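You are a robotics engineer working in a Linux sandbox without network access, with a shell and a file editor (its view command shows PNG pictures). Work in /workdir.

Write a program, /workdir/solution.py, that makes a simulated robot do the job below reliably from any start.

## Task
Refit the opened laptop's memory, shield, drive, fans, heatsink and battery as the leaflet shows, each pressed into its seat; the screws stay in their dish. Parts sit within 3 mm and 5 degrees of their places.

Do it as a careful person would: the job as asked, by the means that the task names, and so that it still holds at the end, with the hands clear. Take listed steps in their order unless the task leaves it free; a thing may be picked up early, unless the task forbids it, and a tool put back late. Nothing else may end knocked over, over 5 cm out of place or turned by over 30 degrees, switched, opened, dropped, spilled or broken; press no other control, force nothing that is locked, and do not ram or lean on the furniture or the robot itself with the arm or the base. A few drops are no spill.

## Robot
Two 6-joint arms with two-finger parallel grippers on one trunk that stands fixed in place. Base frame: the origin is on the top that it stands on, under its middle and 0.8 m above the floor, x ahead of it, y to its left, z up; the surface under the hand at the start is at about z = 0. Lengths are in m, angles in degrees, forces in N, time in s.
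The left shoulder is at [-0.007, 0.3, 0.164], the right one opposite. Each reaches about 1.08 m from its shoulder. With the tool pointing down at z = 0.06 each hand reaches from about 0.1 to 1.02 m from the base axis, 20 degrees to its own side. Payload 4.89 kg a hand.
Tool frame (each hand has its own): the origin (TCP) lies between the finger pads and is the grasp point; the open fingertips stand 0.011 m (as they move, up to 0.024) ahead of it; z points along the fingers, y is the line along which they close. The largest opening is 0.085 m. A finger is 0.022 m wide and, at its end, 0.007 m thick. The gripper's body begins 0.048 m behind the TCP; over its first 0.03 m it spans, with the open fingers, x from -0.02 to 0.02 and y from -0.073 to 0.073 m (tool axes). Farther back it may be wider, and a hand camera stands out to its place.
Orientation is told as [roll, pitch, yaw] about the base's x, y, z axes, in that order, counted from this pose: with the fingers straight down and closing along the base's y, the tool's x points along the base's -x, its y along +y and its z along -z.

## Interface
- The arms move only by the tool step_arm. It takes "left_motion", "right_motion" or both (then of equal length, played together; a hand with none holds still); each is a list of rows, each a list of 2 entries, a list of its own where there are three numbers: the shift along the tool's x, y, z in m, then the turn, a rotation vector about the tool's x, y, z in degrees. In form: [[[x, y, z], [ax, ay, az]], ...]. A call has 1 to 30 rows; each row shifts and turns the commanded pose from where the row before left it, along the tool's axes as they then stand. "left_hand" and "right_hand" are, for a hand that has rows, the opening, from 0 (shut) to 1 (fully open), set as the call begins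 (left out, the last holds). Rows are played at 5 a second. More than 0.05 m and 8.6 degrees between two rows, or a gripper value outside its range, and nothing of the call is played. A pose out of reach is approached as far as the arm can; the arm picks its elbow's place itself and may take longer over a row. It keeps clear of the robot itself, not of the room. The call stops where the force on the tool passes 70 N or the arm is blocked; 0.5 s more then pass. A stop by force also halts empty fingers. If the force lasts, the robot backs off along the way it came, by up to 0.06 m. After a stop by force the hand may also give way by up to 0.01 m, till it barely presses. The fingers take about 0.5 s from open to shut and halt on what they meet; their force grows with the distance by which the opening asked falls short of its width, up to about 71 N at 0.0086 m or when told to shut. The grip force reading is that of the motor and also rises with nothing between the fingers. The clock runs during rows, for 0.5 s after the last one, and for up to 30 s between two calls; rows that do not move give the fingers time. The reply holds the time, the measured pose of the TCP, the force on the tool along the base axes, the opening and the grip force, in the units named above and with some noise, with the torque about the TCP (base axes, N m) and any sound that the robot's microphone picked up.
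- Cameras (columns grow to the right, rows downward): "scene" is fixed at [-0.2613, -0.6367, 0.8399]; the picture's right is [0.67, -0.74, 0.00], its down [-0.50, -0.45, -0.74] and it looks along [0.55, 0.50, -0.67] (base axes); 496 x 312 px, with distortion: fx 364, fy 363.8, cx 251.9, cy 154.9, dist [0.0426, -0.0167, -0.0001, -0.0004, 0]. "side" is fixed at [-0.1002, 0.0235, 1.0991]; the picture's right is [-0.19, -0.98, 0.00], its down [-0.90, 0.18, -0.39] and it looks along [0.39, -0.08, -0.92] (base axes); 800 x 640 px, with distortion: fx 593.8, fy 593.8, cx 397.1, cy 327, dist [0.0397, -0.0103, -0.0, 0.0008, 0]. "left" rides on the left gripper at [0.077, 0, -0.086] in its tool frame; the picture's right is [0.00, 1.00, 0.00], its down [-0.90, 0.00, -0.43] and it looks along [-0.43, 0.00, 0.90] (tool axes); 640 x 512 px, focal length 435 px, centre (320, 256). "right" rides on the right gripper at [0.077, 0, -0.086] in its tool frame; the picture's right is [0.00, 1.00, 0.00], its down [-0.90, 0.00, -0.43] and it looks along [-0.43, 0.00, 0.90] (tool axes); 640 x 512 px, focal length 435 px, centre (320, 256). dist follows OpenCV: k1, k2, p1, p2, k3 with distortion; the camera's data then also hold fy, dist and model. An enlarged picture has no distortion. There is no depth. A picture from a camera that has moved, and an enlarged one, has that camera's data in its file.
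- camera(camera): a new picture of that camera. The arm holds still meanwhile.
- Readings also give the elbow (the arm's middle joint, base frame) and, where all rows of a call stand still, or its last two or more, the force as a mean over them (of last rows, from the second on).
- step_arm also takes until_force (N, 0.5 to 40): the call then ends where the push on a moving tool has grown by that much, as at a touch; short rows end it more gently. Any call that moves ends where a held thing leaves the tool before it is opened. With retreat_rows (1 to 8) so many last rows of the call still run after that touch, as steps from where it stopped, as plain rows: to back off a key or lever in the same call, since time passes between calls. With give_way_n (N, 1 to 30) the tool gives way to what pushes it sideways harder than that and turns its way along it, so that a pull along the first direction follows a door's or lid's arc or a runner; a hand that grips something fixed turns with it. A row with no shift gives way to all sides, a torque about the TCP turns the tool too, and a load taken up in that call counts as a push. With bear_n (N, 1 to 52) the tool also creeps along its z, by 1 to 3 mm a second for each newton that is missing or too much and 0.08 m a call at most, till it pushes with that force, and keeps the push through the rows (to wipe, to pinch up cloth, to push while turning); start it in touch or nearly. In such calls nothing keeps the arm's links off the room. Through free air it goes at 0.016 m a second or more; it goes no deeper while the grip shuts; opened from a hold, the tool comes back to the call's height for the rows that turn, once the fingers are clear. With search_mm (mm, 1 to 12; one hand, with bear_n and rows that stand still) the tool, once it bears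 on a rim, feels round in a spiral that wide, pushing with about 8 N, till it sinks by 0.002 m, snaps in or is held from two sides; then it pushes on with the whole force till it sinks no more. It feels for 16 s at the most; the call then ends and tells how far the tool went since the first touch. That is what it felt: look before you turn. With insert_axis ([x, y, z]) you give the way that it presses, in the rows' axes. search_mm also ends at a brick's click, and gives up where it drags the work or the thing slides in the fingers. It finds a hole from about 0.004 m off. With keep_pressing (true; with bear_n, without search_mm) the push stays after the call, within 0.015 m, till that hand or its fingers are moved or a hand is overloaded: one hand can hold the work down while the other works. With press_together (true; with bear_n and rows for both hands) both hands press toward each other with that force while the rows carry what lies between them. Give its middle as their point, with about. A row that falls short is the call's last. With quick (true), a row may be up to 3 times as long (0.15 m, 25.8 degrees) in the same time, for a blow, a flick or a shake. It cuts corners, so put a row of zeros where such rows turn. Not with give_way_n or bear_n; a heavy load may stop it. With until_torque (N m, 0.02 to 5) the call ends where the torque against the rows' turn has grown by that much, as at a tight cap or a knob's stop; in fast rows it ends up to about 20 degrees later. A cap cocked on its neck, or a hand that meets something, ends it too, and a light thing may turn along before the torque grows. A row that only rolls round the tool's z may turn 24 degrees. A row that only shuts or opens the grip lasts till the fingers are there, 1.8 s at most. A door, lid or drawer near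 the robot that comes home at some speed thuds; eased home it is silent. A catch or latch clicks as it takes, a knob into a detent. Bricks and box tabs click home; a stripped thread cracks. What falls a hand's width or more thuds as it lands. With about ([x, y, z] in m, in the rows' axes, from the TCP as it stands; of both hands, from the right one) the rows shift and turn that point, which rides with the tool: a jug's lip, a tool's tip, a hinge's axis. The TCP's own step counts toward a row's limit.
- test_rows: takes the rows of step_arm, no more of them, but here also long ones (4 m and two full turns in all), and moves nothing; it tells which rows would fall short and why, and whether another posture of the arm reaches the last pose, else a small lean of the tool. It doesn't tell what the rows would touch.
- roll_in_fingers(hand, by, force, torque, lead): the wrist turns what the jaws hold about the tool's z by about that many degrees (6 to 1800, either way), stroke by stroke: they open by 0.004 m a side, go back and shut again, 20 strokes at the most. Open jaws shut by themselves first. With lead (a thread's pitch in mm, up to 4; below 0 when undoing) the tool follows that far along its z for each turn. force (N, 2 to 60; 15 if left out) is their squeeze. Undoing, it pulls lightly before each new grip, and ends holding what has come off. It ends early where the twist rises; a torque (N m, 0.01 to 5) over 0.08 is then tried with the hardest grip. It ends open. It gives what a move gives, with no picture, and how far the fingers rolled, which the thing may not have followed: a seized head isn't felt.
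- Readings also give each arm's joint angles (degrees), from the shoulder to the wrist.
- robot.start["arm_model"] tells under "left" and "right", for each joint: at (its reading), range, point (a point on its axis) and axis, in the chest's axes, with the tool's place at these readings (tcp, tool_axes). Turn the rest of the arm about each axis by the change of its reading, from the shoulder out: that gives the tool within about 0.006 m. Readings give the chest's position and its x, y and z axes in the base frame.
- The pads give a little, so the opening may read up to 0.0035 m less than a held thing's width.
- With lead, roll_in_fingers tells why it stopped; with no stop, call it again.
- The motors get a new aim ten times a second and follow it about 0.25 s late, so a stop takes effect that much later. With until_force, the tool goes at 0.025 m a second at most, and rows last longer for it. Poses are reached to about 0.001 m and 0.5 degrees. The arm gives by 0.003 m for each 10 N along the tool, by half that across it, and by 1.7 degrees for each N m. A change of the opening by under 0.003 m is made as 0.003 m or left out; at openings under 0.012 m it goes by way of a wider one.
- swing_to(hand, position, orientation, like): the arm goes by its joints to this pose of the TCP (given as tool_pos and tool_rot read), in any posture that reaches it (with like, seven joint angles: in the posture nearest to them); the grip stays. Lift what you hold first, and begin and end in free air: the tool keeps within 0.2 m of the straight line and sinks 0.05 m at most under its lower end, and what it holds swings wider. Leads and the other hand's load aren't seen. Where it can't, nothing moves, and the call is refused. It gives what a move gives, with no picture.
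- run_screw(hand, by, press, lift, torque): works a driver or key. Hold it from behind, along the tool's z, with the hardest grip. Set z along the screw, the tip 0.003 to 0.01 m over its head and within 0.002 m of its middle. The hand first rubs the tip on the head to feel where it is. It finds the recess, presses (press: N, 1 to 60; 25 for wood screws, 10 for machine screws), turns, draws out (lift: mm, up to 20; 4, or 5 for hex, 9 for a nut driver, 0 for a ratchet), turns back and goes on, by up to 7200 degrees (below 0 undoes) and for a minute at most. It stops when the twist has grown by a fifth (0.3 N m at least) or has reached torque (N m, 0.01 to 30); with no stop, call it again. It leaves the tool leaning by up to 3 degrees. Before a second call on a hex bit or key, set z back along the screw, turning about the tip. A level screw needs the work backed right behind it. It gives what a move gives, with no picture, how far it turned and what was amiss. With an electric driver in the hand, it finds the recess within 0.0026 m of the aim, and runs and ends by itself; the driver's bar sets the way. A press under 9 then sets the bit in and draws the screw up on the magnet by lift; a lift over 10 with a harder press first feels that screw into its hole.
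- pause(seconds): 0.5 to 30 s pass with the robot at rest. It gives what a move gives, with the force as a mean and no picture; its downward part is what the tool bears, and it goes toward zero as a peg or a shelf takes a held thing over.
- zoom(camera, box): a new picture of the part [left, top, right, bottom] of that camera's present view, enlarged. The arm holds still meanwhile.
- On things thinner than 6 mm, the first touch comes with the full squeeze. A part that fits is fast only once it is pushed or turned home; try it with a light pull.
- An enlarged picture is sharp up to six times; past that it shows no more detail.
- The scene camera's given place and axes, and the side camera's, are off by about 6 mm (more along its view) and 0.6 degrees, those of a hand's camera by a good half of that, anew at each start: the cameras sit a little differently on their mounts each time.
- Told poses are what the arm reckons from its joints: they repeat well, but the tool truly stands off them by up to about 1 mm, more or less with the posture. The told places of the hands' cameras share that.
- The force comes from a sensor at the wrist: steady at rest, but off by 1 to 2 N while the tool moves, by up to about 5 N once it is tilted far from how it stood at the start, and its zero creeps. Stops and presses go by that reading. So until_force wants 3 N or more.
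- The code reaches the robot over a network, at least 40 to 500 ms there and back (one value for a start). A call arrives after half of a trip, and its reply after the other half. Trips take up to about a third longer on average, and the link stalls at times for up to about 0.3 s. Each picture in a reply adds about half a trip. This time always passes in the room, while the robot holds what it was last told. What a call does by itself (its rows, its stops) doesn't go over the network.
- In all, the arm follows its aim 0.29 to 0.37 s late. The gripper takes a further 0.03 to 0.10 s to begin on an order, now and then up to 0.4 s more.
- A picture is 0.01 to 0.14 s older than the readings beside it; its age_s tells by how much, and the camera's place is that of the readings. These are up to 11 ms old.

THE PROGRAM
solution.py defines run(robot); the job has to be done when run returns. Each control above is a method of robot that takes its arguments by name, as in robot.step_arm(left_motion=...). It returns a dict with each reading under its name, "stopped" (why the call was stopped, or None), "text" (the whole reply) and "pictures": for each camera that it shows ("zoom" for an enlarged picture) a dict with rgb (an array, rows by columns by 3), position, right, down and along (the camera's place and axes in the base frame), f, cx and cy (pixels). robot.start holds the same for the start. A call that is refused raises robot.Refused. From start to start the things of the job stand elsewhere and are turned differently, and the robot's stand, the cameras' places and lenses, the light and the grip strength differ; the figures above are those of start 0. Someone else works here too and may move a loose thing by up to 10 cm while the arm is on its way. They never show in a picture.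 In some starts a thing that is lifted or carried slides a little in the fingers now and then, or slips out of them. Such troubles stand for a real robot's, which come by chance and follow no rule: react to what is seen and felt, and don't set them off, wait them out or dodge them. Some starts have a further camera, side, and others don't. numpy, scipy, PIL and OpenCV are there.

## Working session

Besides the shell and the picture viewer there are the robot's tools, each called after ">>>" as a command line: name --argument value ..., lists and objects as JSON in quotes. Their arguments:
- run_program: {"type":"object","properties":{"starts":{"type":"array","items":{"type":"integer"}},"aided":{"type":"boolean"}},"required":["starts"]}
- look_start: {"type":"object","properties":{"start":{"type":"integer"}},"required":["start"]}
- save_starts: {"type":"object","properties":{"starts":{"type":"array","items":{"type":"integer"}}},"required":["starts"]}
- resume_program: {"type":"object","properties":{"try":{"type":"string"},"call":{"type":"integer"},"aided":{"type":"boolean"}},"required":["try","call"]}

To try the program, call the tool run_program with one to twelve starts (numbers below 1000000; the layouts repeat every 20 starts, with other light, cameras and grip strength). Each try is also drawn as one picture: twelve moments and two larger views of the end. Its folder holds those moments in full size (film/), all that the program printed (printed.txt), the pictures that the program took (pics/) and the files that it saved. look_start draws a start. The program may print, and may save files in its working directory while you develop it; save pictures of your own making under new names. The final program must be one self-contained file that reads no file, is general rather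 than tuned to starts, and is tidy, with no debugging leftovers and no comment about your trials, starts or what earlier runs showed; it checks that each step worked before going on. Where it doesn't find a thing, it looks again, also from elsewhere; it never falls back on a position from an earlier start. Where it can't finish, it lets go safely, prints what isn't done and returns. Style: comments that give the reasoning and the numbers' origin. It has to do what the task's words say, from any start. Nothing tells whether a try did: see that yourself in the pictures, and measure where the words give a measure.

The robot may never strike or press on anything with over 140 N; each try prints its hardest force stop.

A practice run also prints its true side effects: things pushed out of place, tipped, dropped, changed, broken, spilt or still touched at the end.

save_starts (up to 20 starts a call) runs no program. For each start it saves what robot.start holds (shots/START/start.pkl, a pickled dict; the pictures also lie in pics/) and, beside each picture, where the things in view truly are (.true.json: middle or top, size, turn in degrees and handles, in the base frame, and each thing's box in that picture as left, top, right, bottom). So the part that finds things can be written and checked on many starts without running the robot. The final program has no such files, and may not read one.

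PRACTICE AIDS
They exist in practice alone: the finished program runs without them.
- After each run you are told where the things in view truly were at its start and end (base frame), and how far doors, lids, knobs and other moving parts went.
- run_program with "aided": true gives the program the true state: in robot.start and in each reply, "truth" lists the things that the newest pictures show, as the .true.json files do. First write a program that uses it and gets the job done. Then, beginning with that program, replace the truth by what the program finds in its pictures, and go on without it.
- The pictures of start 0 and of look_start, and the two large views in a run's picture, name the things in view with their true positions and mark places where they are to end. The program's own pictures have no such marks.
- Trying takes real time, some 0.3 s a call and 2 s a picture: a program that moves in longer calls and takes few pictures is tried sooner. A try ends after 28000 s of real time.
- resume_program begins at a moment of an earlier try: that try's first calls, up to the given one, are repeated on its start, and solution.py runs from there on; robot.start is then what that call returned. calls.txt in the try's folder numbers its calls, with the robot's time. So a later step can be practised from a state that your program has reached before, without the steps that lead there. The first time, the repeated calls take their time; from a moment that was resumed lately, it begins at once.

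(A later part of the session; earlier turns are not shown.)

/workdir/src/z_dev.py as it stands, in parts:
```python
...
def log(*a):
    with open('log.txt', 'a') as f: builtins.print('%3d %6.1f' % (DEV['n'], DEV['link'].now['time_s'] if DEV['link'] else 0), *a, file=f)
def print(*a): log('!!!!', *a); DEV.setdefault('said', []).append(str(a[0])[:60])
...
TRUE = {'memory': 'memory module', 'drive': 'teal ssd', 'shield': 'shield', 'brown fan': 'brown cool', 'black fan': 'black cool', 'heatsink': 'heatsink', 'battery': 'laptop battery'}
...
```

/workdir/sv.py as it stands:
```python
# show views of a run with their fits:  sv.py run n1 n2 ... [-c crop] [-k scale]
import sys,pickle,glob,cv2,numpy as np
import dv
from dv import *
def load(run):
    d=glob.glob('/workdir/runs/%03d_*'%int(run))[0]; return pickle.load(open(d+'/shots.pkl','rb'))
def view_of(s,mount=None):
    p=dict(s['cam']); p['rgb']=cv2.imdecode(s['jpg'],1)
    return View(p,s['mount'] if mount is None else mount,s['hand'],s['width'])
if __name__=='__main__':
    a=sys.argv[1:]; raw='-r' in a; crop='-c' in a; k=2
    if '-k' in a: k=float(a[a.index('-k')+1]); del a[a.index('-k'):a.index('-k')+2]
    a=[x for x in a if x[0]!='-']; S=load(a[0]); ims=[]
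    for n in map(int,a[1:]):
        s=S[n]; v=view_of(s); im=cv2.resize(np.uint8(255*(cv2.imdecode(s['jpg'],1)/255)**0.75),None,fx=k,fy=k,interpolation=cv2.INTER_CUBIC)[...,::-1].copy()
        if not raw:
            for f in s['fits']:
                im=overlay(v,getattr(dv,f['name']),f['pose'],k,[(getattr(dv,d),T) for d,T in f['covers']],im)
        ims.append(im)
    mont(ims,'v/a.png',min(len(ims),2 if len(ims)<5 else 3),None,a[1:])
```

>>> run_program --starts '[0,2,12]' --aided true

```text
start 0: the program ran to its end; ended at 789 s after 417 calls; force stops 0; side effects: none; picture: runs/035_start0/film.png
truly, at the start (base frame, m): memory module middle [0.235, 0.12, 0.016], turned -90.0 degrees; memory shield middle [0.17, 0.12, 0.013], turned -90.0 degrees; teal ssd middle [0.203, 0.025, 0.016], turned 0.0 degrees; brown cooling fan middle [0.191, 0.317, 0.018], turned -90.0 degrees; black cooling fan middle [0.195, 0.227, 0.018], turned -90.0 degrees; heatsink middle [0.342, 0.181, 0.016], turned -90.0 degrees; laptop battery middle [0.474, -0.43, 0.005], turned -90.0 degrees; bit magnetiser middle [0.435, -0.021, 0.01], turned -90.0 degrees; laptop leaflet middle [0.584, -0.058, 0.133], turned -90.0 degrees; laptop parts rest middle [0.265, 0.175, 0.008], turned -90.0 degrees; red screwdriver middle [0.33, -0.062, 0.007], turned 98.0 degrees; drive tester middle [0.59, -0.66, 0.012], turned -90.0 degrees; test button middle [0.584, -0.693, 0.026], slid to -0.0 (shut 0.0, open 0.002); red antenna lead middle [0.362, -0.503, 0.045], turned to 150.0 degrees (shut 0.0, open 150.0); drive tester plug middle [0.728, -0.8, 0.15], turned -90.0 degrees; right fan wheel middle [0.203, 0.22, 0.018], turned to -0.0 degrees (shut 0.0, open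 360.0)
truly, at the end (base frame, m): memory module middle [0.226, -0.269, 0.012], turned -90.0 degrees; memory shield middle [0.224, -0.269, 0.012], turned -89.0 degrees; teal ssd middle [0.188, -0.303, 0.012], turned -90.0 degrees; brown cooling fan middle [0.271, -0.183, 0.011], turned -89.0 degrees; black cooling fan middle [0.274, -0.408, 0.011], turned -90.0 degrees; heatsink middle [0.262, -0.3, 0.014], turned -90.0 degrees; laptop battery middle [0.474, -0.43, 0.005], turned -90.0 degrees; right fan wheel middle [0.282, -0.414, 0.011], turned to -0.0 degrees (shut 0.0, open 360.0); usb board connector latch middle [0.314, -0.379, 0.012], turned to -0.0 degrees (shut 0.0, open 90.0); blue precision screwdriver middle [0.152, -0.287, 0.011], turned 1.0 degrees; sensor connector latch middle [0.314, -0.35, 0.012], turned to -0.0 degrees (shut 0.0, open 90.0); backlight connector latch middle [0.315, -0.339, 0.012], turned to -0.0 degrees (shut 0.0, open 90.0); opened laptop middle [0.298, -0.3, 0.012], turned -90.0 degrees; usb board ribbon cable middle [0.33, -0.38, 0.009], turned to -0.0 degrees (shut 0.0, open 50.0); sensor ribbon cable middle [0.326, -0.35, 0.01], turned to -0.0 degrees (shut 0.0, open 50.0); backlight ribbon cable middle [0.326, -0.339, 0.01], turned to -0.0 degrees (shut 0.0, open 50.0)
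truly, parts that move: test button slides from 0 (shut) to 2 (open) mm: -0 at the start, -0 to -0 on the way, -0 at the end; red antenna lead turns from 0 (shut) to 150 (open) degrees: 150 at the start, 150 to 150 on the way, 150 at the end; right fan wheel turns from 0 (shut) to 360 (open) degrees: -0 at the start, -0.4 to -0 on the way, -0 at the end; left fan wheel turns from 0 (shut) to 360 (open) degrees: 0 at the start, -0.2 to 0 on the way, -0.2 at the end; usb board ribbon cable turns from 0 (shut) to 50 (open) degrees: -0 at the start, -0 to -0 on the way, -0 at the end; white antenna lead turns from 0 (shut) to 150 (open) degrees: 0 at the start, 0 to 0 on the way, 0 at the end; keyboard connector latch turns from 0 (shut) to 90 (open) degrees: -0 at the start, -0 to -0 on the way, -0 at the end; keyboard ribbon cable turns from 0 (shut) to 50 (open) degrees: -0 at the start, -0 to -0 on the way, -0 at the end
real 865 s; 30 troubles; sssssps 5 seated

start 2: the program ran to its end; ended at 1654 s after 779 calls; force stops 0; side effects: none; picture: runs/035_start2/film.png
truly, at the start (base frame, m): memory module middle [0.228, 0.734, 0.016], turned -91.0 degrees; memory shield middle [0.163, 0.734, 0.013], turned -91.0 degrees; teal ssd middle [0.196, 0.639, 0.016], turned -1.0 degrees; brown cooling fan middle [0.186, 0.931, 0.018], turned -91.0 degrees; black cooling fan middle [0.189, 0.841, 0.018], turned -91.0 degrees; heatsink middle [0.336, 0.793, 0.016], turned -91.0 degrees; laptop battery middle [0.474, 0.17, 0.005], turned -90.0 degrees; red antenna lead middle [0.363, 0.097, 0.045], turned to 150.0 degrees (shut 0.0, open 150.0); laptop parts rest middle [0.259, 0.788, 0.008], turned -91.0 degrees; left fan wheel middle [0.198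, 0.934, 0.018], turned to 0.0 degrees (shut 0.0, open 360.0); right fan wheel middle [0.197, 0.834, 0.018], turned to -0.0 degrees (shut 0.0, open 360.0); nylon spudger middle [0.38, -0.035, 0.003], turned 87.0 degrees; tweezers leg middle [0.313, 0.057, 0.004], turned to -0.0 degrees (shut 0.0, open 3.0); steel tweezers middle [0.323, 0.063, 0.005], turned -90.0 degrees; blue memory module middle [0.385, -0.13, 0.001], turned -95.0 degrees; black ssd middle [0.33, -0.13, 0.001], turned -82.0 degrees
truly, at the end (base frame, m): memory module middle [0.227, 0.331, 0.012], turned -90.0 degrees; memory shield middle [0.21, 0.424, 0.015], turned -90.0 degrees; teal ssd middle [0.191, 0.641, 0.016], turned 2.0 degrees; brown cooling fan middle [0.186, 0.93, 0.018], turned -90.0 degrees; black cooling fan middle [0.189, 0.84, 0.018], turned -90.0 degrees; heatsink middle [0.336, 0.793, 0.016], turned -90.0 degrees; laptop battery middle [0.474, 0.17, 0.005], turned -90.0 degrees; white antenna lead middle [0.271, 0.496, 0.005], turned to 0.0 degrees (shut 0.0, open 150.0); audio board ribbon cable middle [0.325, 0.383, 0.01], turned to -0.0 degrees (shut 0.0, open 50.0); opened laptop middle [0.298, 0.3, 0.012], turned -90.0 degrees; blue precision screwdriver middle [0.152, 0.313, 0.011], turned 1.0 degrees; laptop lid middle [0.299, 0.3, 0.003], turned to -0.0 degrees (shut 0.0, open 135.0); touchpad ribbon cable middle [0.338, 0.324, 0.009], turned to -0.0 degrees (shut 0.0, open 50.0); keyboard connector latch middle [0.315, 0.286, 0.012], turned to -0.0 degrees (shut 0.0, open 90.0); keyboard ribbon cable middle [0.338, 0.286, 0.009], turned to -0.0 degrees (shut 0.0, open 50.0); red screwdriver middle [0.33, 0.538, 0.007], turned 98.0 degrees
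truly, parts that move: red antenna lead turns from 0 (shut) to 150 (open) degrees: 150 at the start, 150 to 150 on the way, 150 at the end; left fan wheel turns from 0 (shut) to 360 (open) degrees: 0 at the start, 0 to 0 on the way, -0 at the end; right fan wheel turns from 0 (shut) to 360 (open) degrees: -0 at the start, -0 to -0 on the way, 0 at the end; tweezers leg turns from 0 (shut) to 3 (open) degrees: -0 at the start, -0 to -0 on the way, -0 at the end; usb board connector latch turns from 0 (shut) to 90 (open) degrees: -0 at the start, -0 to -0 on the way, -0 at the end; spray pump head slides from 0 (shut) to 6 (open) mm: -0 at the start, -0 to -0 on the way, -0 at the end; syringe plunger slides from 0 (shut) to 30 (open) mm: 0 at the start, 0 to 0 on the way, 0 at the end; usb board ribbon cable turns from 0 (shut) to 50 (open) degrees: -0 at the start, -0 to -0 on the way, -0 at the end
real 2032 s; 90 troubles; s 1 seated

start 12: the program ran to its end; ended at 1541 s after 845 calls; force stops 0; side effects: none; picture: runs/035_start12/film.png
truly, at the start (base frame, m): memory module middle [0.281, 0.48, 0.016], turned -89.0 degrees; memory shield middle [0.216, 0.479, 0.013], turned -89.0 degrees; teal ssd middle [0.251, 0.385, 0.016], turned 1.0 degrees; brown cooling fan middle [0.233, 0.677, 0.018], turned -89.0 degrees; black cooling fan middle [0.239, 0.586, 0.018], turned -89.0 degrees; heatsink middle [0.387, 0.543, 0.016], turned -89.0 degrees; laptop battery middle [0.524, -0.08, 0.005], turned -90.0 degrees; keyboard connector latch middle [0.365, 0.036, 0.012], turned to -0.0 degrees (shut 0.0, open 90.0); touchpad connector latch middle [0.364, 0.074, 0.012], turned to -0.0 degrees (shut 0.0, open 90.0); keyboard ribbon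 cable middle [0.388, 0.036, 0.009], turned to -0.0 degrees (shut 0.0, open 50.0); touchpad ribbon cable middle [0.388, 0.073, 0.009], turned to -0.0 degrees (shut 0.0, open 50.0); backlight ribbon cable middle [0.376, 0.011, 0.01], turned to -0.0 degrees (shut 0.0, open 50.0); sensor ribbon cable middle [0.377, 0.0, 0.01], turned to -0.0 degrees (shut 0.0, open 50.0); opened laptop middle [0.348, 0.05, 0.012], turned -90.0 degrees; usb board connector latch middle [0.364, -0.029, 0.012], turned to -0.0 degrees (shut 0.0, open 90.0); laptop lid middle [0.349, 0.05, 0.003], turned to -0.0 degrees (shut 0.0, open 135.0)
truly, at the end (base frame, m): memory module middle [0.281, 0.079, 0.012], turned -89.0 degrees; memory shield middle [0.279, 0.079, 0.012], turned -90.0 degrees; teal ssd middle [0.243, 0.045, 0.012], turned -90.0 degrees; brown cooling fan middle [0.326, 0.166, 0.011], turned -90.0 degrees; black cooling fan middle [0.329, -0.059, 0.011], turned -91.0 degrees; heatsink middle [0.316, 0.048, 0.013], turned -90.0 degrees; laptop battery middle [0.421, 0.063, 0.012], turned -90.0 degrees; touchpad ribbon cable middle [0.392, 0.072, 0.009], turned to -0.0 degrees (shut 0.0, open 50.0); keyboard ribbon cable middle [0.392, 0.035, 0.009], turned to -0.0 degrees (shut 0.0, open 50.0); touchpad connector latch middle [0.369, 0.072, 0.012], turned to -0.0 degrees (shut 0.0, open 90.0); keyboard connector latch middle [0.369, 0.035, 0.012], turned to -0.0 degrees (shut 0.0, open 90.0); backlight ribbon cable middle [0.381, 0.009, 0.01], turned to 0.0 degrees (shut 0.0, open 50.0); backlight connector latch middle [0.37, 0.009, 0.012], turned to -0.0 degrees (shut 0.0, open 90.0); sensor ribbon cable middle [0.382, -0.001, 0.01], turned to -0.0 degrees (shut 0.0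, open 50.0); laptop lid middle [0.354, 0.049, 0.003], turned to -0.0 degrees (shut 0.0, open 135.0); audio board ribbon cable middle [0.379, 0.132, 0.01], turned to -0.0 degrees (shut 0.0, open 50.0)
truly, parts that move: keyboard connector latch turns from 0 (shut) to 90 (open) degrees: -0 at the start, -0 to -0 on the way, -0 at the end; touchpad connector latch turns from 0 (shut) to 90 (open) degrees: -0 at the start, -0 to -0 on the way, -0 at the end; keyboard ribbon cable turns from 0 (shut) to 50 (open) degrees: -0 at the start, -0 to -0 on the way, -0 at the end; touchpad ribbon cable turns from 0 (shut) to 50 (open) degrees: -0 at the start, -0 to -0 on the way, -0 at the end; backlight ribbon cable turns from 0 (shut) to 50 (open) degrees: -0 at the start, -0 to -0 on the way, 0 at the end; sensor ribbon cable turns from 0 (shut) to 50 (open) degrees: -0 at the start, -0 to -0 on the way, -0 at the end; usb board connector latch turns from 0 (shut) to 90 (open) degrees: -0 at the start, -0 to -0 on the way, -0 at the end; laptop lid turns from 0 (shut) to 135 (open) degrees: -0 at the start, -0 to -0 on the way, -0 at the end
real 1857 s; 14 troubles; ssssspspspsppsps 6 seated
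```

```bash
cd /workdir; ls runs | tail -4; cat > lg.sh <<'EOF'
#!/bin/sh
# lg.sh RUN_startS [from] [to] : the main lines of the log;  with V=1 also the moves
f=$(ls /workdir/runs/*$1/log.txt)
if [ -n "$V" ]; then pat="  locate "; else pat="  locate \|TRUE\| tip \[\| offset "; fi
( [ -n "$L" ] && cat $f || grep -v "$pat" $f; [ -z "$V" ] && grep "heard\|blocked" $f ) | sort -n -s -k1,1 | awk -v a=${2:-0} -v b=${3:-99999} '$1+0>=a && $1+0<=b' | sed 's/^ *\([0-9]*\) *[0-9.]* */\1 /; s/ROW[0-9]*he force on the tool changed by*/touch/; s/stopped in row [0-9]* (.\{0,8\}he force on the tool changed by*/touch/; s/  */ /g; s/{.until_force.: 3.5}/dn/' | cut -c1-170
EOF
./lg.sh 035_start0 | head -90
```

```text
034_start4
035_start0
035_start12
035_start2
8 spot laptop 8 (298.96 -297.70 2.17 | -0.07 -0.02 0.15)
14 calibrated True left (-1.38 -0.37 2.15 | 0.02 -0.02 -0.01) laptop (298.88 -299.27 0.01 | 0.00 0.00 0.14)
14 spot memory 8 None
16 spot memory 16 (234.79 119.29 15.33 | -0.11 -0.11 0.15)
20 INSPECT memory left (9.98 389.32 4.38 | -0.07 0.06 -0.13)
20 >> pick memory
31 >> place memory
51 INSPECT memory left (0.06 0.06 1.43 | -0.03 0.11 0.36)
51 >> press memory
61 left {'bear_n': 50} tip [ 228.72 -269.62 12.73] [0.2, 0.2, 0.2] F [-5.8, 15.1, 48.4] w 0.0 60.7 ['heard: snap']
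67 INSPECT memory left (-0.05 0.02 0.22 | -0.29 0.14 0.26)
67 ==== SEATED memory (-0.05 0.02 0.22 | -0.29 0.14 0.26)
67 spot drive 16 (202.79 23.85 15.82 | 0.87 -0.18 90.09)
71 INSPECT drive left (15.88 328.30 3.85 | 0.98 0.24 89.92)
71 >> pick drive
80 >> place drive
110 INSPECT drive left (-0.37 5.38 9.58 | -1.13 0.02 0.04)
110 >> slide drive
115 !!!! drive: the drive is not under the fingers
124 spot drive 124 (187.73 -303.77 16.55 | 0.14 0.75 1.60)
128 INSPECT drive left (-0.13 0.00 1.74 | -0.68 0.25 0.93)
128 >> press drive
139 left {} tip [ 186.98 -303.24 22.63] [-0.1, 0.3, 0.7] F [-0.2, 0.0, -1.0] w 0.0 56.7 ['heard: snap']
144 INSPECT drive left (-0.23 0.25 0.80 | -2.15 -0.18 0.64)
144 ==== SEATED drive (-0.23 0.25 0.80 | -2.15 -0.18 0.64)
144 spot shield 124 (429.04 -410.54 12.53 | 1.42 0.82 179.76)
148 spot shield 16 (170.10 119.65 16.04 | -0.20 1.55 0.05)
152 INSPECT shield left (-52.75 389.21 0.85 | -0.35 -0.09 -0.04)
152 >> pick shield
165 >> place shield
186 INSPECT shield left (0.03 -0.18 1.17 | 0.05 -0.35 0.52)
186 >> press shield
191 left {'bear_n': 25} tip [ 223.78 -269.88 13.73] [-0.2, -0.2, 0.6] F [-1.4, 5.4, 23.7] w 0.0 60.3 ['heard: snap']
197 INSPECT shield left (0.08 0.02 -0.02 | -0.29 -0.66 0.46)
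197 ==== SEATED shield (0.08 0.02 -0.02 | -0.29 -0.66 0.46)
197 spot brown fan 124 None
197 spot brown fan 16 (202.55 319.74 18.56 | 0.00 0.46 0.70)
211 calibrated True right (-2.22 4.66 -2.04 | -0.20 0.06 0.02) laptop (298.64 -298.91 -0.01 | 0.00 0.00 0.18)
215 INSPECT brown fan right (-77.98 500.70 6.47 | -0.38 -0.63 -0.10)
215 >> pick brown fan
225 >> place brown fan
248 INSPECT brown fan right (-0.29 1.05 0.81 | -0.06 -0.50 0.91)
248 >> press brown fan
253 right dn tip [ 254.31 -180.06 14.13] [0.1, 0.2, 2.3] F [-0.5, 0.7, 1.5] w 0.0 56.6 ['heard: snap', 'touch']
259 INSPECT brown fan right (-0.32 1.04 -0.08 | -0.43 -0.70 0.92)
259 ==== SEATED brown fan (-0.32 1.04 -0.08 | -0.43 -0.70 0.92)
259 spot black fan 124 None
259 spot black fan 16 (202.29 219.63 16.96 | -0.22 0.02 -0.21)
263 INSPECT black fan right (-77.37 633.77 6.25 | -0.48 -0.03 0.02)
263 >> pick black fan
272 >> place black fan
300 INSPECT black fan left (0.56 -0.16 0.72 | -0.27 0.15 0.30)
300 >> press black fan
305 left dn tip [ 253.69 -414.22 14.03] [0.2, -0.2, -1.0] F [0.0, 0.2, 0.1] w 0.0 50.7 ['heard: snap', 'touch']
311 INSPECT black fan left (0.12 -0.44 -0.34 | -0.29 -0.14 0.35)
311 ==== SEATED black fan (0.12 -0.44 -0.34 | -0.29 -0.14 0.35)
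311 spot heatsink 124 None
311 spot heatsink 16 (341.66 179.94 19.03 | -0.69 0.26 0.15)
315 INSPECT heatsink left (82.86 480.49 3.75 | -0.81 -0.17 -0.08)
315 >> pick heatsink
324 >> place heatsink
335 left {'left_hand': 0.232} tip [ 216.07 -390.2 12.55] [1.5, 0.0, 90.4] F [-0.2, 0.6, -0.8] w 0.02 0.1 ['heard: pop']
336 left {} tip [ 216.07 -390.1 52.45] [1.5, 0.0, 90.4] F [-0.2, 0.4, -1.6] w 0.02 0.0 ['heard: snap']
337 !!!! heatsink: the left hand did not arrive: out of reach
340 !!!! heatsink: the left hand did not arrive: out of reach
343 !!!! heatsink: the left hand did not arrive: out of reach
346 !!!! heatsink: the left hand did not arrive: out of reach
349 !!!! heatsink: the left hand did not arrive: out of reach
352 !!!! heatsink: the left hand did not arrive: out of reach
355 !!!! heatsink: the left hand did not arrive: out of reach
358 !!!! heatsink: the left hand did not arrive: out of reach
361 !!!! heatsink: the left hand did not arrive: out of reach
364 !!!! heatsink: the left hand did not arrive: out of reach
367 !!!! heatsink: the left hand did not arrive: out of reach
370 !!!! heatsink: the left hand did not arrive: out of reach
373 !!!! heatsink: the left hand did not arrive: out of reach
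375 !!!! the heatsink is not seated
375 spot battery 124 (483.65 -381.65 11.13 | -6.30 0.81 -179.45)
376 !!!! battery: the left hand did not arrive: out of reach
378 spot battery 124 (483.65 -381.65 11.13 | -6.30 0.81 -179.45)
379 !!!! battery: the left hand did not arrive: out of reach
381 spot battery 124 (483.65 -381.65 11.13 | -6.30 0.81 -179.45)
382 !!!! battery: the left hand did not arrive: out of reach
384 spot battery 124 (483.65 -381.65 11.13 | -6.30 0.81 -179.45)
385 !!!! battery: the left hand did not arrive: out of reach
387 spot battery 124 (483.65 -381.65 11.13 | -6.30 0.81 -179.45)
388 !!!! battery: the left hand did not arrive: out of reach
390 spot battery 124 (483.65 -381.65 11.13 | -6.30 0.81 -179.45)
391 !!!! battery: the left hand did not arrive: out of reach
393 spot battery 124 (483.65 -381.65 11.13 | -6.30 0.81 -179.45)
```

```bash
cd /workdir && V=1 ./lg.sh 035_start0 80 144 | cut -c1-140; echo; V=1 ./lg.sh 035_start0 324 341| cut -c1-140
```

```text
80 >> place drive
83 offset drive (0.21 0.64 40.15 | -0.50 0.33 -0.05) held (-0.12 0.35 -8.50 | 0.22 -0.09 0.42)
84 left dn tip [ 188.31 -303.38 23.11] [-0.8, 0.4, -0.2] F [0.4, 0.1, 0.2] w 0.0796 13.0 
87 offset drive (0.94 -0.08 15.39 | -0.17 0.34 -0.14) held (0.65 0.16 -8.63 | 0.16 0.20 0.24)
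92 offset drive (-0.44 0.02 15.16 | -0.41 -0.14 -0.21) held (0.29 0.33 -8.71 | 0.04 0.40 0.19)
93 left dn tip [ 187.23 -303.89 17.41] [-0.4, -0.6, -0.2] F [0.1, -0.1, 0.0] w 0.0796 13.4 
98 offset drive (-1.05 0.22 9.13 | -0.33 -0.42 -0.22) held (0.48 0.34 -8.63 | 0.13 0.15 0.28)
99 left dn tip [ 187.33 -303.77 17.31] [-0.3, -0.6, -0.2] F [0.4, -0.4, 1.5] w 0.0796 13.5 
102 offset drive (-0.18 0.06 8.54 | 0.10 0.15 -0.24) held (0.34 0.63 -8.72 | 0.08 0.33 0.09)
103 left dn tip [ 188.74 -304.08 15.11] [0.1, -0.2, -0.2] F [0.2, 0.4, 0.3] w 0.0796 13.6 
104 left {'left_hand': 0.984} tip [ 189.14 -303.78 16.06] [0.1, -0.2, -0.2] F [0.1, 0.2, 0.2] w 0.0841 0.0 
110 INSPECT drive left (-0.37 5.38 9.58 | -1.13 0.02 0.04)
110 TRUE teal ssd [0.189, -0.304, 0.013] -90.0 0 [0.012, 0.015]
110 >> slide drive
113 left dn tip [ 187.88 -298.24 26.63] [-0.1, -0.2, 0.5] F [0.0, 0.1, 0.4] w 0.0 56.8 
115 left dn tip [ 187.78 -298.34 16.33] [-0.1, -0.2, 0.0] F [0.3, 0.1, 0.2] w 0.0 56.6 
115 !!!! drive: the drive is not under the fingers
116 left {'left_hand': 0.047} tip [ 187.78 -298.34 16.15] [-0.1, -0.2, 0.0] F [0.1, 0.1, 0.4] w 0.004 0.0 
124 spot drive 124 (187.73 -303.77 16.55 | 0.14 0.75 1.60)
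128 INSPECT drive left (-0.13 0.00 1.74 | -0.68 0.25 0.93)
128 TRUE teal ssd [0.189, -0.304, 0.013] -90.0 0 [0.012, 0.015]
128 >> press drive
131 left dn tip [ 187.98 -303.93 18.83] [-0.3, 0.3, 1.5] F [0.1, 0.5, 0.1] w 0.0 56.4 
136 left dn tip [ 187.42 -302.98 16.63] [-0.2, 0.2, 0.9] F [0.1, 0.2, 0.4] w 0.0 56.7 ['touch']
137 left {'bear_n': 25} tip [ 187.45 -302.95 16.53] [-0.1, 0.6, 0.8] F [-1.6, 9.1, 25.6] w 0.0 56.8 
138 left {'bear_n': 50} tip [ 187.52 -303.01 16.43] [0.0, 0.9, 0.8] F [-4.1, 16.9, 50.6] w 0.0 56.6 
139 left {} tip [ 186.98 -303.24 22.63] [-0.1, 0.3, 0.7] F [-0.2, 0.0, -1.0] w 0.0 56.7 ['heard: snap']
144 INSPECT drive left (-0.23 0.25 0.80 | -2.15 -0.18 0.64)
144 TRUE teal ssd [0.188, -0.303, 0.012] -90.0 0 [0.011, 0.013]
144 ==== SEATED drive (-0.23 0.25 0.80 | -2.15 -0.18 0.64)
144 spot shield 124 (429.04 -410.54 12.53 | 1.42 0.82 179.76)

324 >> place heatsink
327 offset heatsink (-1.33 -0.60 35.98 | 0.16 -0.03 0.29) held (89.27 -44.35 -19.87 | -0.99 -0.39 -90.49)
328 left dn tip [ 215.31 -391.65 20.14] [0.9, -0.6, 90.9] F [-0.4, 0.5, -1.3] w 0.0157 41.2 
330 offset heatsink (0.42 -0.00 9.98 | 0.01 -0.10 -0.16) held (89.46 -44.33 -19.99 | -1.10 -0.57 -90.45)
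331 left dn tip [ 217.06 -390.12 13.54] [0.8, -0.9, 90.4] F [-0.7, -0.1, -0.9] w 0.0157 41.3 
333 offset heatsink (0.35 0.18 2.36 | -0.39 0.10 -0.08) held (89.40 -44.13 -19.93 | -1.19 -0.37 -90.38)
334 left dn tip [ 216.63 -389.98 12.54] [1.1, -0.3, 90.4] F [-0.2, -0.4, 0.0] w 0.0157 41.4 ['touch']
335 left {'left_hand': 0.232} tip [ 216.07 -390.2 12.55] [1.5, 0.0, 90.4] F [-0.2, 0.6, -0.8] w 0.02 0.1 ['heard: pop']
336 left {} tip [ 216.07 -390.1 52.45] [1.5, 0.0, 90.4] F [-0.2, 0.4, -1.6] w 0.02 0.0 ['heard: snap']
337 !!!! heatsink: the left hand did not arrive: out of reach
338 left {'left_hand': 0.282} tip [ 216.07 -390.1 54.73] [1.5, 0.0, 90.4] F [0.0, 0.4, -1.5] w 0.0239 0.2 
340 !!!! heatsink: the left hand did not arrive: out of reach
341 left {'left_hand': 0.328} tip [ 216.08 -390.1 54.9 ] [1.5, 0.0, 90.4] F [0.0, 0.4, -1.7] w 0.0281 0.1 
```

```bash
cd /workdir && ./lg.sh 035_start2 0 200 | grep -v ">>" | cut -c1-130 | head -42
```

```text
9 spot laptop 9 None
11 spot laptop 11 (301.54 296.91 4.67 | 0.12 -0.17 0.05)
17 calibrated True left (5.09 -2.68 3.52 | 0.12 -0.11 -0.03) laptop (298.74 300.91 0.01 | 0.00 0.00 0.06)
17 spot memory 11 None
17 spot memory 9 None
19 spot memory 19 (227.92 733.35 15.65 | 0.37 -0.04 -0.58)
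23 INSPECT memory left (2.98 401.86 4.63 | 0.17 -0.07 -0.57)
75 calibrated True right (0.46 2.24 4.52 | -0.16 -0.07 -0.01) laptop (299.11 301.28 0.01 | 0.00 0.00 0.20)
79 INSPECT memory right (0.32 -0.12 1.13 | 0.21 0.05 -0.23)
87 right {'bear_n': 50} tip [228.4 331.24 12.73] [0.1, 0.0, -0.1] F [-6.1, -17.9, 52.0] w 0.0 49.7 ['heard: snap']
93 INSPECT memory right (0.16 -0.07 -0.02 | 0.36 0.15 -0.15)
93 ==== SEATED memory (0.16 -0.07 -0.02 | 0.36 0.15 -0.15)
93 spot drive 19 None
93 spot drive 11 None
93 spot drive 9 None
103 spot drive 103 (195.44 637.32 16.16 | 0.72 0.04 89.44)
107 INSPECT drive left (8.51 341.37 3.91 | 0.31 0.11 89.30)
119 !!!! drive: the left hand did not arrive: out of reach
132 spot drive 132 (194.87 638.12 16.46 | 0.09 0.19 89.54)
136 INSPECT drive left (7.79 341.61 3.98 | 0.32 0.97 89.33)
149 !!!! drive: the left hand did not arrive: out of reach
162 spot drive 162 (194.03 637.97 16.57 | 0.04 0.08 89.73)
166 INSPECT drive left (6.91 341.24 4.18 | 0.43 1.03 89.51)
181 !!!! drive: the left hand did not arrive: out of reach
194 spot drive 194 (192.27 638.01 16.10 | 0.31 0.23 89.35)
198 INSPECT drive left (5.63 341.73 3.93 | 0.48 0.91 89.09)
```

```bash
cd /workdir && ./lg.sh 035_start12 | grep -v "spot .* None" | cut -c1-135 | awk 'NR>1' | head -150
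```

```text
16 calibrated True left (2.99 0.71 -1.67 | 0.36 0.34 0.08) laptop (350.58 51.17 -0.00 | 0.00 0.00 -0.08)
16 spot memory 10 (282.90 480.70 14.67 | -0.09 0.14 1.11)
20 INSPECT memory left (3.72 399.00 4.35 | 0.29 -0.02 1.06)
20 >> pick memory
29 >> place memory
49 INSPECT memory left (0.43 -0.08 1.15 | 0.40 0.07 0.69)
49 >> press memory
56 left {'bear_n': 50} tip [279.62 80.4 12.63] [0.0, 0.2, 0.8] F [-10.1, 9.2, 49.7] w 0.0 51.6 ['heard: snap']
62 INSPECT memory left (0.14 -0.02 -0.04 | 0.37 0.50 0.66)
62 ==== SEATED memory (0.14 -0.02 -0.04 | 0.37 0.50 0.66)
62 spot drive 10 (252.26 385.42 15.48 | -0.67 0.51 90.48)
76 calibrated True right (1.70 -4.14 -1.09 | -0.07 -0.00 0.01) laptop (350.02 49.90 -0.00 | 0.00 0.00 -0.12)
80 INSPECT drive right (11.57 337.73 4.34 | 0.32 0.98 91.02)
80 >> pick drive
92 >> place drive
121 INSPECT drive right (-0.42 -0.14 1.92 | -0.78 -0.60 -0.02)
121 >> press drive
129 right dn tip [238.22 44.46 12.63] [-0.1, 0.2, 0.0] F [-0.1, 0.2, 0.7] w 0.0 51.8 ['heard: snap', 'stopped in row 10 (rig: the force
135 INSPECT drive right (-0.50 0.48 1.34 | -3.94 -0.86 0.15)
135 ==== SEATED drive (-0.50 0.48 1.34 | -3.94 -0.86 0.15)
145 spot shield 145 (217.39 479.45 20.26 | 1.18 0.61 0.87)
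149 INSPECT shield left (-58.94 399.30 0.80 | 0.24 -0.14 1.13)
149 >> pick shield
158 >> place shield
175 INSPECT shield left (0.16 -0.26 2.17 | 0.44 -0.61 -0.34)
175 >> press shield
182 left {'bear_n': 25} tip [276.18 81.04 13.63] [0.1, -0.2, -0.2] F [-4.6, 4.5, 24.4] w 0.0 51.9 ['heard: snap']
188 INSPECT shield left (0.11 0.04 0.80 | 0.34 -0.59 -0.28)
188 ==== SEATED shield (0.11 0.04 0.80 | 0.34 -0.59 -0.28)
188 spot brown fan 145 (246.56 680.53 17.38 | 1.18 0.83 1.19)
192 INSPECT brown fan left (-88.79 510.28 5.85 | -0.26 -0.07 0.99)
192 >> pick brown fan
201 >> place brown fan
220 INSPECT brown fan left (-0.19 1.00 0.95 | -0.35 -0.40 0.82)
220 >> press brown fan
228 left dn tip [306.81 170.18 13.93] [0.2, 0.2, 1.9] F [-0.8, 0.9, 0.7] w 0.0 44.3 ['heard: snap', 'touch']
234 INSPECT brown fan left (-0.28 1.16 -0.39 | -0.76 -0.12 0.93)
234 ==== SEATED brown fan (-0.28 1.16 -0.39 | -0.76 -0.12 0.93)
234 spot black fan 145 (248.08 579.85 18.81 | -1.69 1.74 1.02)
238 INSPECT black fan left (-85.81 643.27 6.61 | -0.57 0.48 1.09)
238 >> pick black fan
247 >> place black fan
270 INSPECT black fan left (0.22 -0.08 0.53 | -0.93 0.35 -0.23)
270 >> press black fan
275 left dn tip [305.09 -64.06 13.93] [0.1, -0.2, -1.9] F [-0.4, 0.8, 0.9] w 0.0 49.9 ['heard: snap', 'touch']
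281 INSPECT black fan left (0.23 -0.47 -0.54 | -0.63 0.62 -0.16)
281 ==== SEATED black fan (0.23 -0.47 -0.54 | -0.63 0.62 -0.16)
281 spot heatsink 145 (387.83 541.94 18.55 | -0.58 0.48 0.95)
285 INSPECT heatsink left (74.56 492.71 5.82 | -0.63 0.40 1.10)
285 >> pick heatsink
294 >> place heatsink
311 INSPECT heatsink left (-0.04 -0.62 2.04 | 0.73 -0.30 0.02)
311 >> press heatsink
324 INSPECT heatsink left (-0.06 -0.95 1.89 | 0.55 0.00 -0.01)
324 >> pick heatsink
336 >> place heatsink
361 INSPECT heatsink left (-0.02 -0.72 1.96 | 0.74 -0.17 -0.17)
361 >> press heatsink
366 left {'bear_n': 25} tip [324.2 48.42 15.53] [0.0, 0.2, 90.3] F [-6.7, 1.1, 24.7] w 0.0 52.3 ['heard: pop']
373 INSPECT heatsink left (0.04 -0.93 1.94 | 0.54 -0.03 -0.15)
373 >> pick heatsink
386 >> place heatsink
387 left {} tip [267.53 -39.2 51.24] [0.4, 0.0, 90.3] F [-0.6, 0.1, -0.4] w 0.016 35.7 ['heard: snap']
393 left {} tip [267.59 -40.24 19.84] [0.5, -1.1, 90.3] F [-0.5, 1.3, 0.3] w 0.0157 34.5 ['heard: pop']
409 INSPECT heatsink left (0.22 -0.91 9.06 | -0.70 -2.00 -0.02)
409 >> press heatsink
422 INSPECT heatsink left (0.22 -0.92 4.00 | -0.07 -1.13 -0.52)
422 >> pick heatsink
432 !!!! heatsink: the heatsink is not between the fingers
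440 spot heatsink 440 (310.17 47.64 16.11 | 0.17 -2.75 -1.54)
444 INSPECT heatsink left (-3.65 -0.15 2.79 | 0.11 -2.66 -1.63)
444 >> pick heatsink
454 >> place heatsink
474 INSPECT heatsink left (0.06 -0.70 1.80 | 0.75 0.07 -0.05)
474 >> press heatsink
483 left {'bear_n': 25} tip [325.28 48.23 15.33] [-0.2, -0.3, 90.7] F [-6.1, 4.5, 25.5] w 0.0 51.7 ['heard: snap, pop']
484 left {'bear_n': 50} tip [325.32 48.13 15.13] [-0.3, -0.3, 90.7] F [-10.9, 8.7, 49.7] w 0.0 51.6 ['heard: snap']
485 left {} tip [325.18 47.58 26.93] [-0.2, -0.2, 90.8] F [-0.8, 0.2, 0.3] w 0.0 49.9 ['heard: pop']
490 INSPECT heatsink left (-0.19 -0.90 1.96 | 0.59 -0.06 -0.10)
490 >> pick heatsink
501 >> place heatsink
521 INSPECT heatsink left (0.37 -0.71 2.23 | 0.83 -0.27 -0.51)
521 >> press heatsink
528 left {} tip [326.12 47.12 26.93] [0.2, 0.2, 90.4] F [-0.9, -0.2, 0.1] w 0.0 49.7 ['heard: pop']
533 INSPECT heatsink left (0.33 -0.87 2.17 | 0.81 -0.16 -0.51)
533 >> pick heatsink
539 left dn tip [268.74 -42.22 13.97] [-0.1, -0.2, 90.4] F [-1.1, -1.0, 2.6] w 0.0248 0.1 ['heard: snap']
541 left {} tip [268.26 -41.9 20.04] [0.1, 0.0, 90.3] F [-0.4, -0.1, -0.3] w 0.016 40.5 ['heard: pop']
543 >> place heatsink
551 left dn tip [268.91 -42.34 17.54] [-0.5, 0.1, 90.9] F [-1.0, 0.1, -0.3] w 0.016 40.6 ['heard: snap', 'touch']
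560 INSPECT heatsink left (-0.21 -0.95 2.33 | 0.86 -0.07 -0.19)
560 ==== SEATED heatsink (-0.21 -0.95 2.33 | 0.86 -0.07 -0.19)
560 spot battery 440 (534.82 -41.15 11.27 | -7.51 0.30 -179.77)
563 left {'left_hand': 1.0} tip [592.78 -70.32 114.6 ] [0.4, 25.3, -17.2] F [-1.0, -1.5, 1.2] w 0.0851 0.0 ['stopped in row 5 (leftthe 
564 !!!! battery: the left hand did not arrive: stopped in row 5 (left hand): the arm was blocked (forearm on something outside); the c
564 left {} tip [594.68 -73.71 113.5 ] [0.4, 25.3, -17.3] F [-1.0, -1.1, 0.7] w 0.0851 0.0 ['stopped in row 2 (leftthe arm was blocked 
564 !!!! battery: the left hand did not arrive: stopped in row 5 (left hand): the arm was blocked (forearm on something outside); the c
565 spot battery 440 (534.82 -41.15 11.27 | -7.51 0.30 -179.77)
568 left {'left_hand': 1.0} tip [584.55 -65.98 106.73] [0.2, 24.4, -14.6] F [-0.7, -1.2, 1.6] w 0.0851 0.0 ['stopped in row 4 (leftthe 
569 !!!! battery: the left hand did not arrive: stopped in row 4 (left hand): the arm was blocked; the commanded pose is now the measur
569 left {} tip [597.66 -77. 112.32] [0.1, 24.3, -14.6] F [-1.0, -1.1, 1.1] w 0.0851 0.1 ['stopped in row 3 (leftthe arm was blocked; t
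569 !!!! battery: the left hand did not arrive: stopped in row 4 (left hand): the arm was blocked; the commanded pose is now the measur
570 spot battery 440 (534.82 -41.15 11.27 | -7.51 0.30 -179.77)
571 left {'left_hand': 1.0} tip [598.24 -78.68 113.18] [0.0, 25.0, -18.9] F [-1.2, -1.8, 0.7] w 0.0851 0.0 ['stopped in row 3 (leftthe 
572 !!!! battery: the left hand did not arrive: stopped in row 3 (left hand): the arm was blocked; the commanded pose is now the measur
572 !!!! battery: the left hand did not arrive: stopped in row 3 (left hand): the arm was blocked; the commanded pose is now the measur
573 spot battery 440 (534.82 -41.15 11.27 | -7.51 0.30 -179.77)
577 spot battery 145 (412.69 508.62 12.78 | -1.57 -2.06 -179.95)
581 spot battery 8 (535.38 -81.07 11.31 | 0.94 4.16 0.68)
585 INSPECT battery left (111.64 -127.84 -8.89 | 0.19 2.54 -0.36)
585 >> pick battery
594 >> place battery
618 INSPECT battery left (-0.09 4.09 -0.32 | 0.11 0.56 -0.38)
618 >> pick battery
625 !!!! battery: the battery is not between the fingers
632 INSPECT battery left (4.55 4.59 0.15 | -0.50 -0.62 -0.26)
632 >> pick battery
639 !!!! battery: the battery is not between the fingers
646 INSPECT battery left (5.23 4.25 -0.70 | -0.41 1.16 -0.04)
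646 >> pick battery
655 !!!! battery: the battery is not between the fingers
662 INSPECT battery left (3.02 4.50 0.62 | -0.02 0.25 -0.10)
662 >> pick battery
671 >> place battery
676 !!!! battery: the battery is not between the fingers
688 spot battery 440 (534.82 -41.15 11.27 | -7.51 0.30 -179.77)
691 left {'left_hand': 1.0} tip [593.09 -70.37 114.2 ] [0.3, 25.3, -18.0] F [-1.1, -1.9, 2.0] w 0.0851 0.0 ['stopped in row 4 (leftthe 
692 !!!! battery: the left hand did not arrive: stopped in row 4 (left hand): the arm was blocked (forearm on something outside); the c
692 left {} tip [594.69 -72.67 113.9 ] [0.3, 25.3, -18.1] F [-1.0, -1.9, 1.6] w 0.0851 0.1 ['stopped in row 2 (leftthe arm was blocked;
692 !!!! battery: the left hand did not arrive: stopped in row 4 (left hand): the arm was blocked (forearm on something outside); the c
703 spot battery 703 (430.02 40.34 16.23 | 0.87 -0.26 -3.12)
707 INSPECT battery left (0.39 -6.25 1.19 | 0.92 -0.64 -3.32)
707 >> pick battery
716 >> place battery
740 !!!! battery: the battery does not show in the hand as it was taken
757 spot battery 703 (430.02 40.34 16.23 | 0.87 -0.26 -3.12)
761 INSPECT battery left (2.24 -5.81 1.18 | 0.93 -0.64 -2.96)
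761 >> pick battery
773 >> place battery
807 INSPECT battery left (-0.26 16.57 0.05 | 0.16 1.32 -0.25)
807 >> pick battery
814 !!!! battery: the battery is not between the fingers
821 INSPECT battery left (1.76 16.19 0.22 | 0.35 0.64 -0.57)
821 >> pick battery
829 !!!! battery: the battery is not between the fingers
836 INSPECT battery left (5.22 16.30 0.24 | 0.17 0.66 -0.13)
836 >> pick battery
843 !!!! battery: the battery is not between the fingers
845 !!!! the battery is not seated
```

```bash
cd /workdir && sed -i "s|d=glob.glob('/workdir/runs/%03d_\*'%int(run))\[0\]|r=str(run).split('_'); d=glob.glob('/workdir/runs/%03d_start%s'%(int(r[0]),r[1] if r[1:] else '*'))[0]|" sv.py && python3 -c "
from sv import *
print(list(load('35_12')))" && python3 sv.py 35_12 322 324 -r -k 1.5
```

```text
[8, 10, 12, 14, 16, 18, 20, 23, 29, 32, 35, 41, 47, 49, 60, 62, 72, 74, 76, 78, 80, 83, 92, 95, 98, 100, 104, 109, 111, 113, 119, 121, 133, 135, 145, 147, 149, 152, 158, 161, 164, 167, 173, 175, 186, 188, 190, 192, 195, 201, 204, 210, 212, 218, 220, 232, 234, 236, 238, 241, 247, 251, 255, 258, 262, 268, 270, 279, 281, 283, 285, 288, 294, 297, 301, 303, 309, 311, 322, 324, 327, 336, 339, 345, 348, 353, 359, 361, 371, 373, 376, 386, 389, 395, 397, 400, 402, 407, 409, 420, 422, 425, 436, 438, 440, 442, 444, 447, 454, 457, 463, 466, 472, 474, 488, 490, 493, 501, 504, 508, 513, 519, 521, 531, 533, 536, 543, 546, 550, 552, 558, 560, 562, 567, 575, 577, 579, 581, 583, 585, 588, 594, 597, 600, 603, 607, 610, 616, 618, 621, 630, 632, 635, 644, 646, 649, 660, 662, 665, 671, 674, 676, 680, 682, 684, 686, 688, 690, 695, 697, 699, 701, 703, 705, 707, 710, 716, 719, 723, 729, 733, 735, 740, 749, 751, 753, 755, 757, 759, 761, 764, 773, 776, 779, 782, 784, 789, 792, 794, 799, 805, 807, 810, 819,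 821, 824, 834, 836, 839]
```

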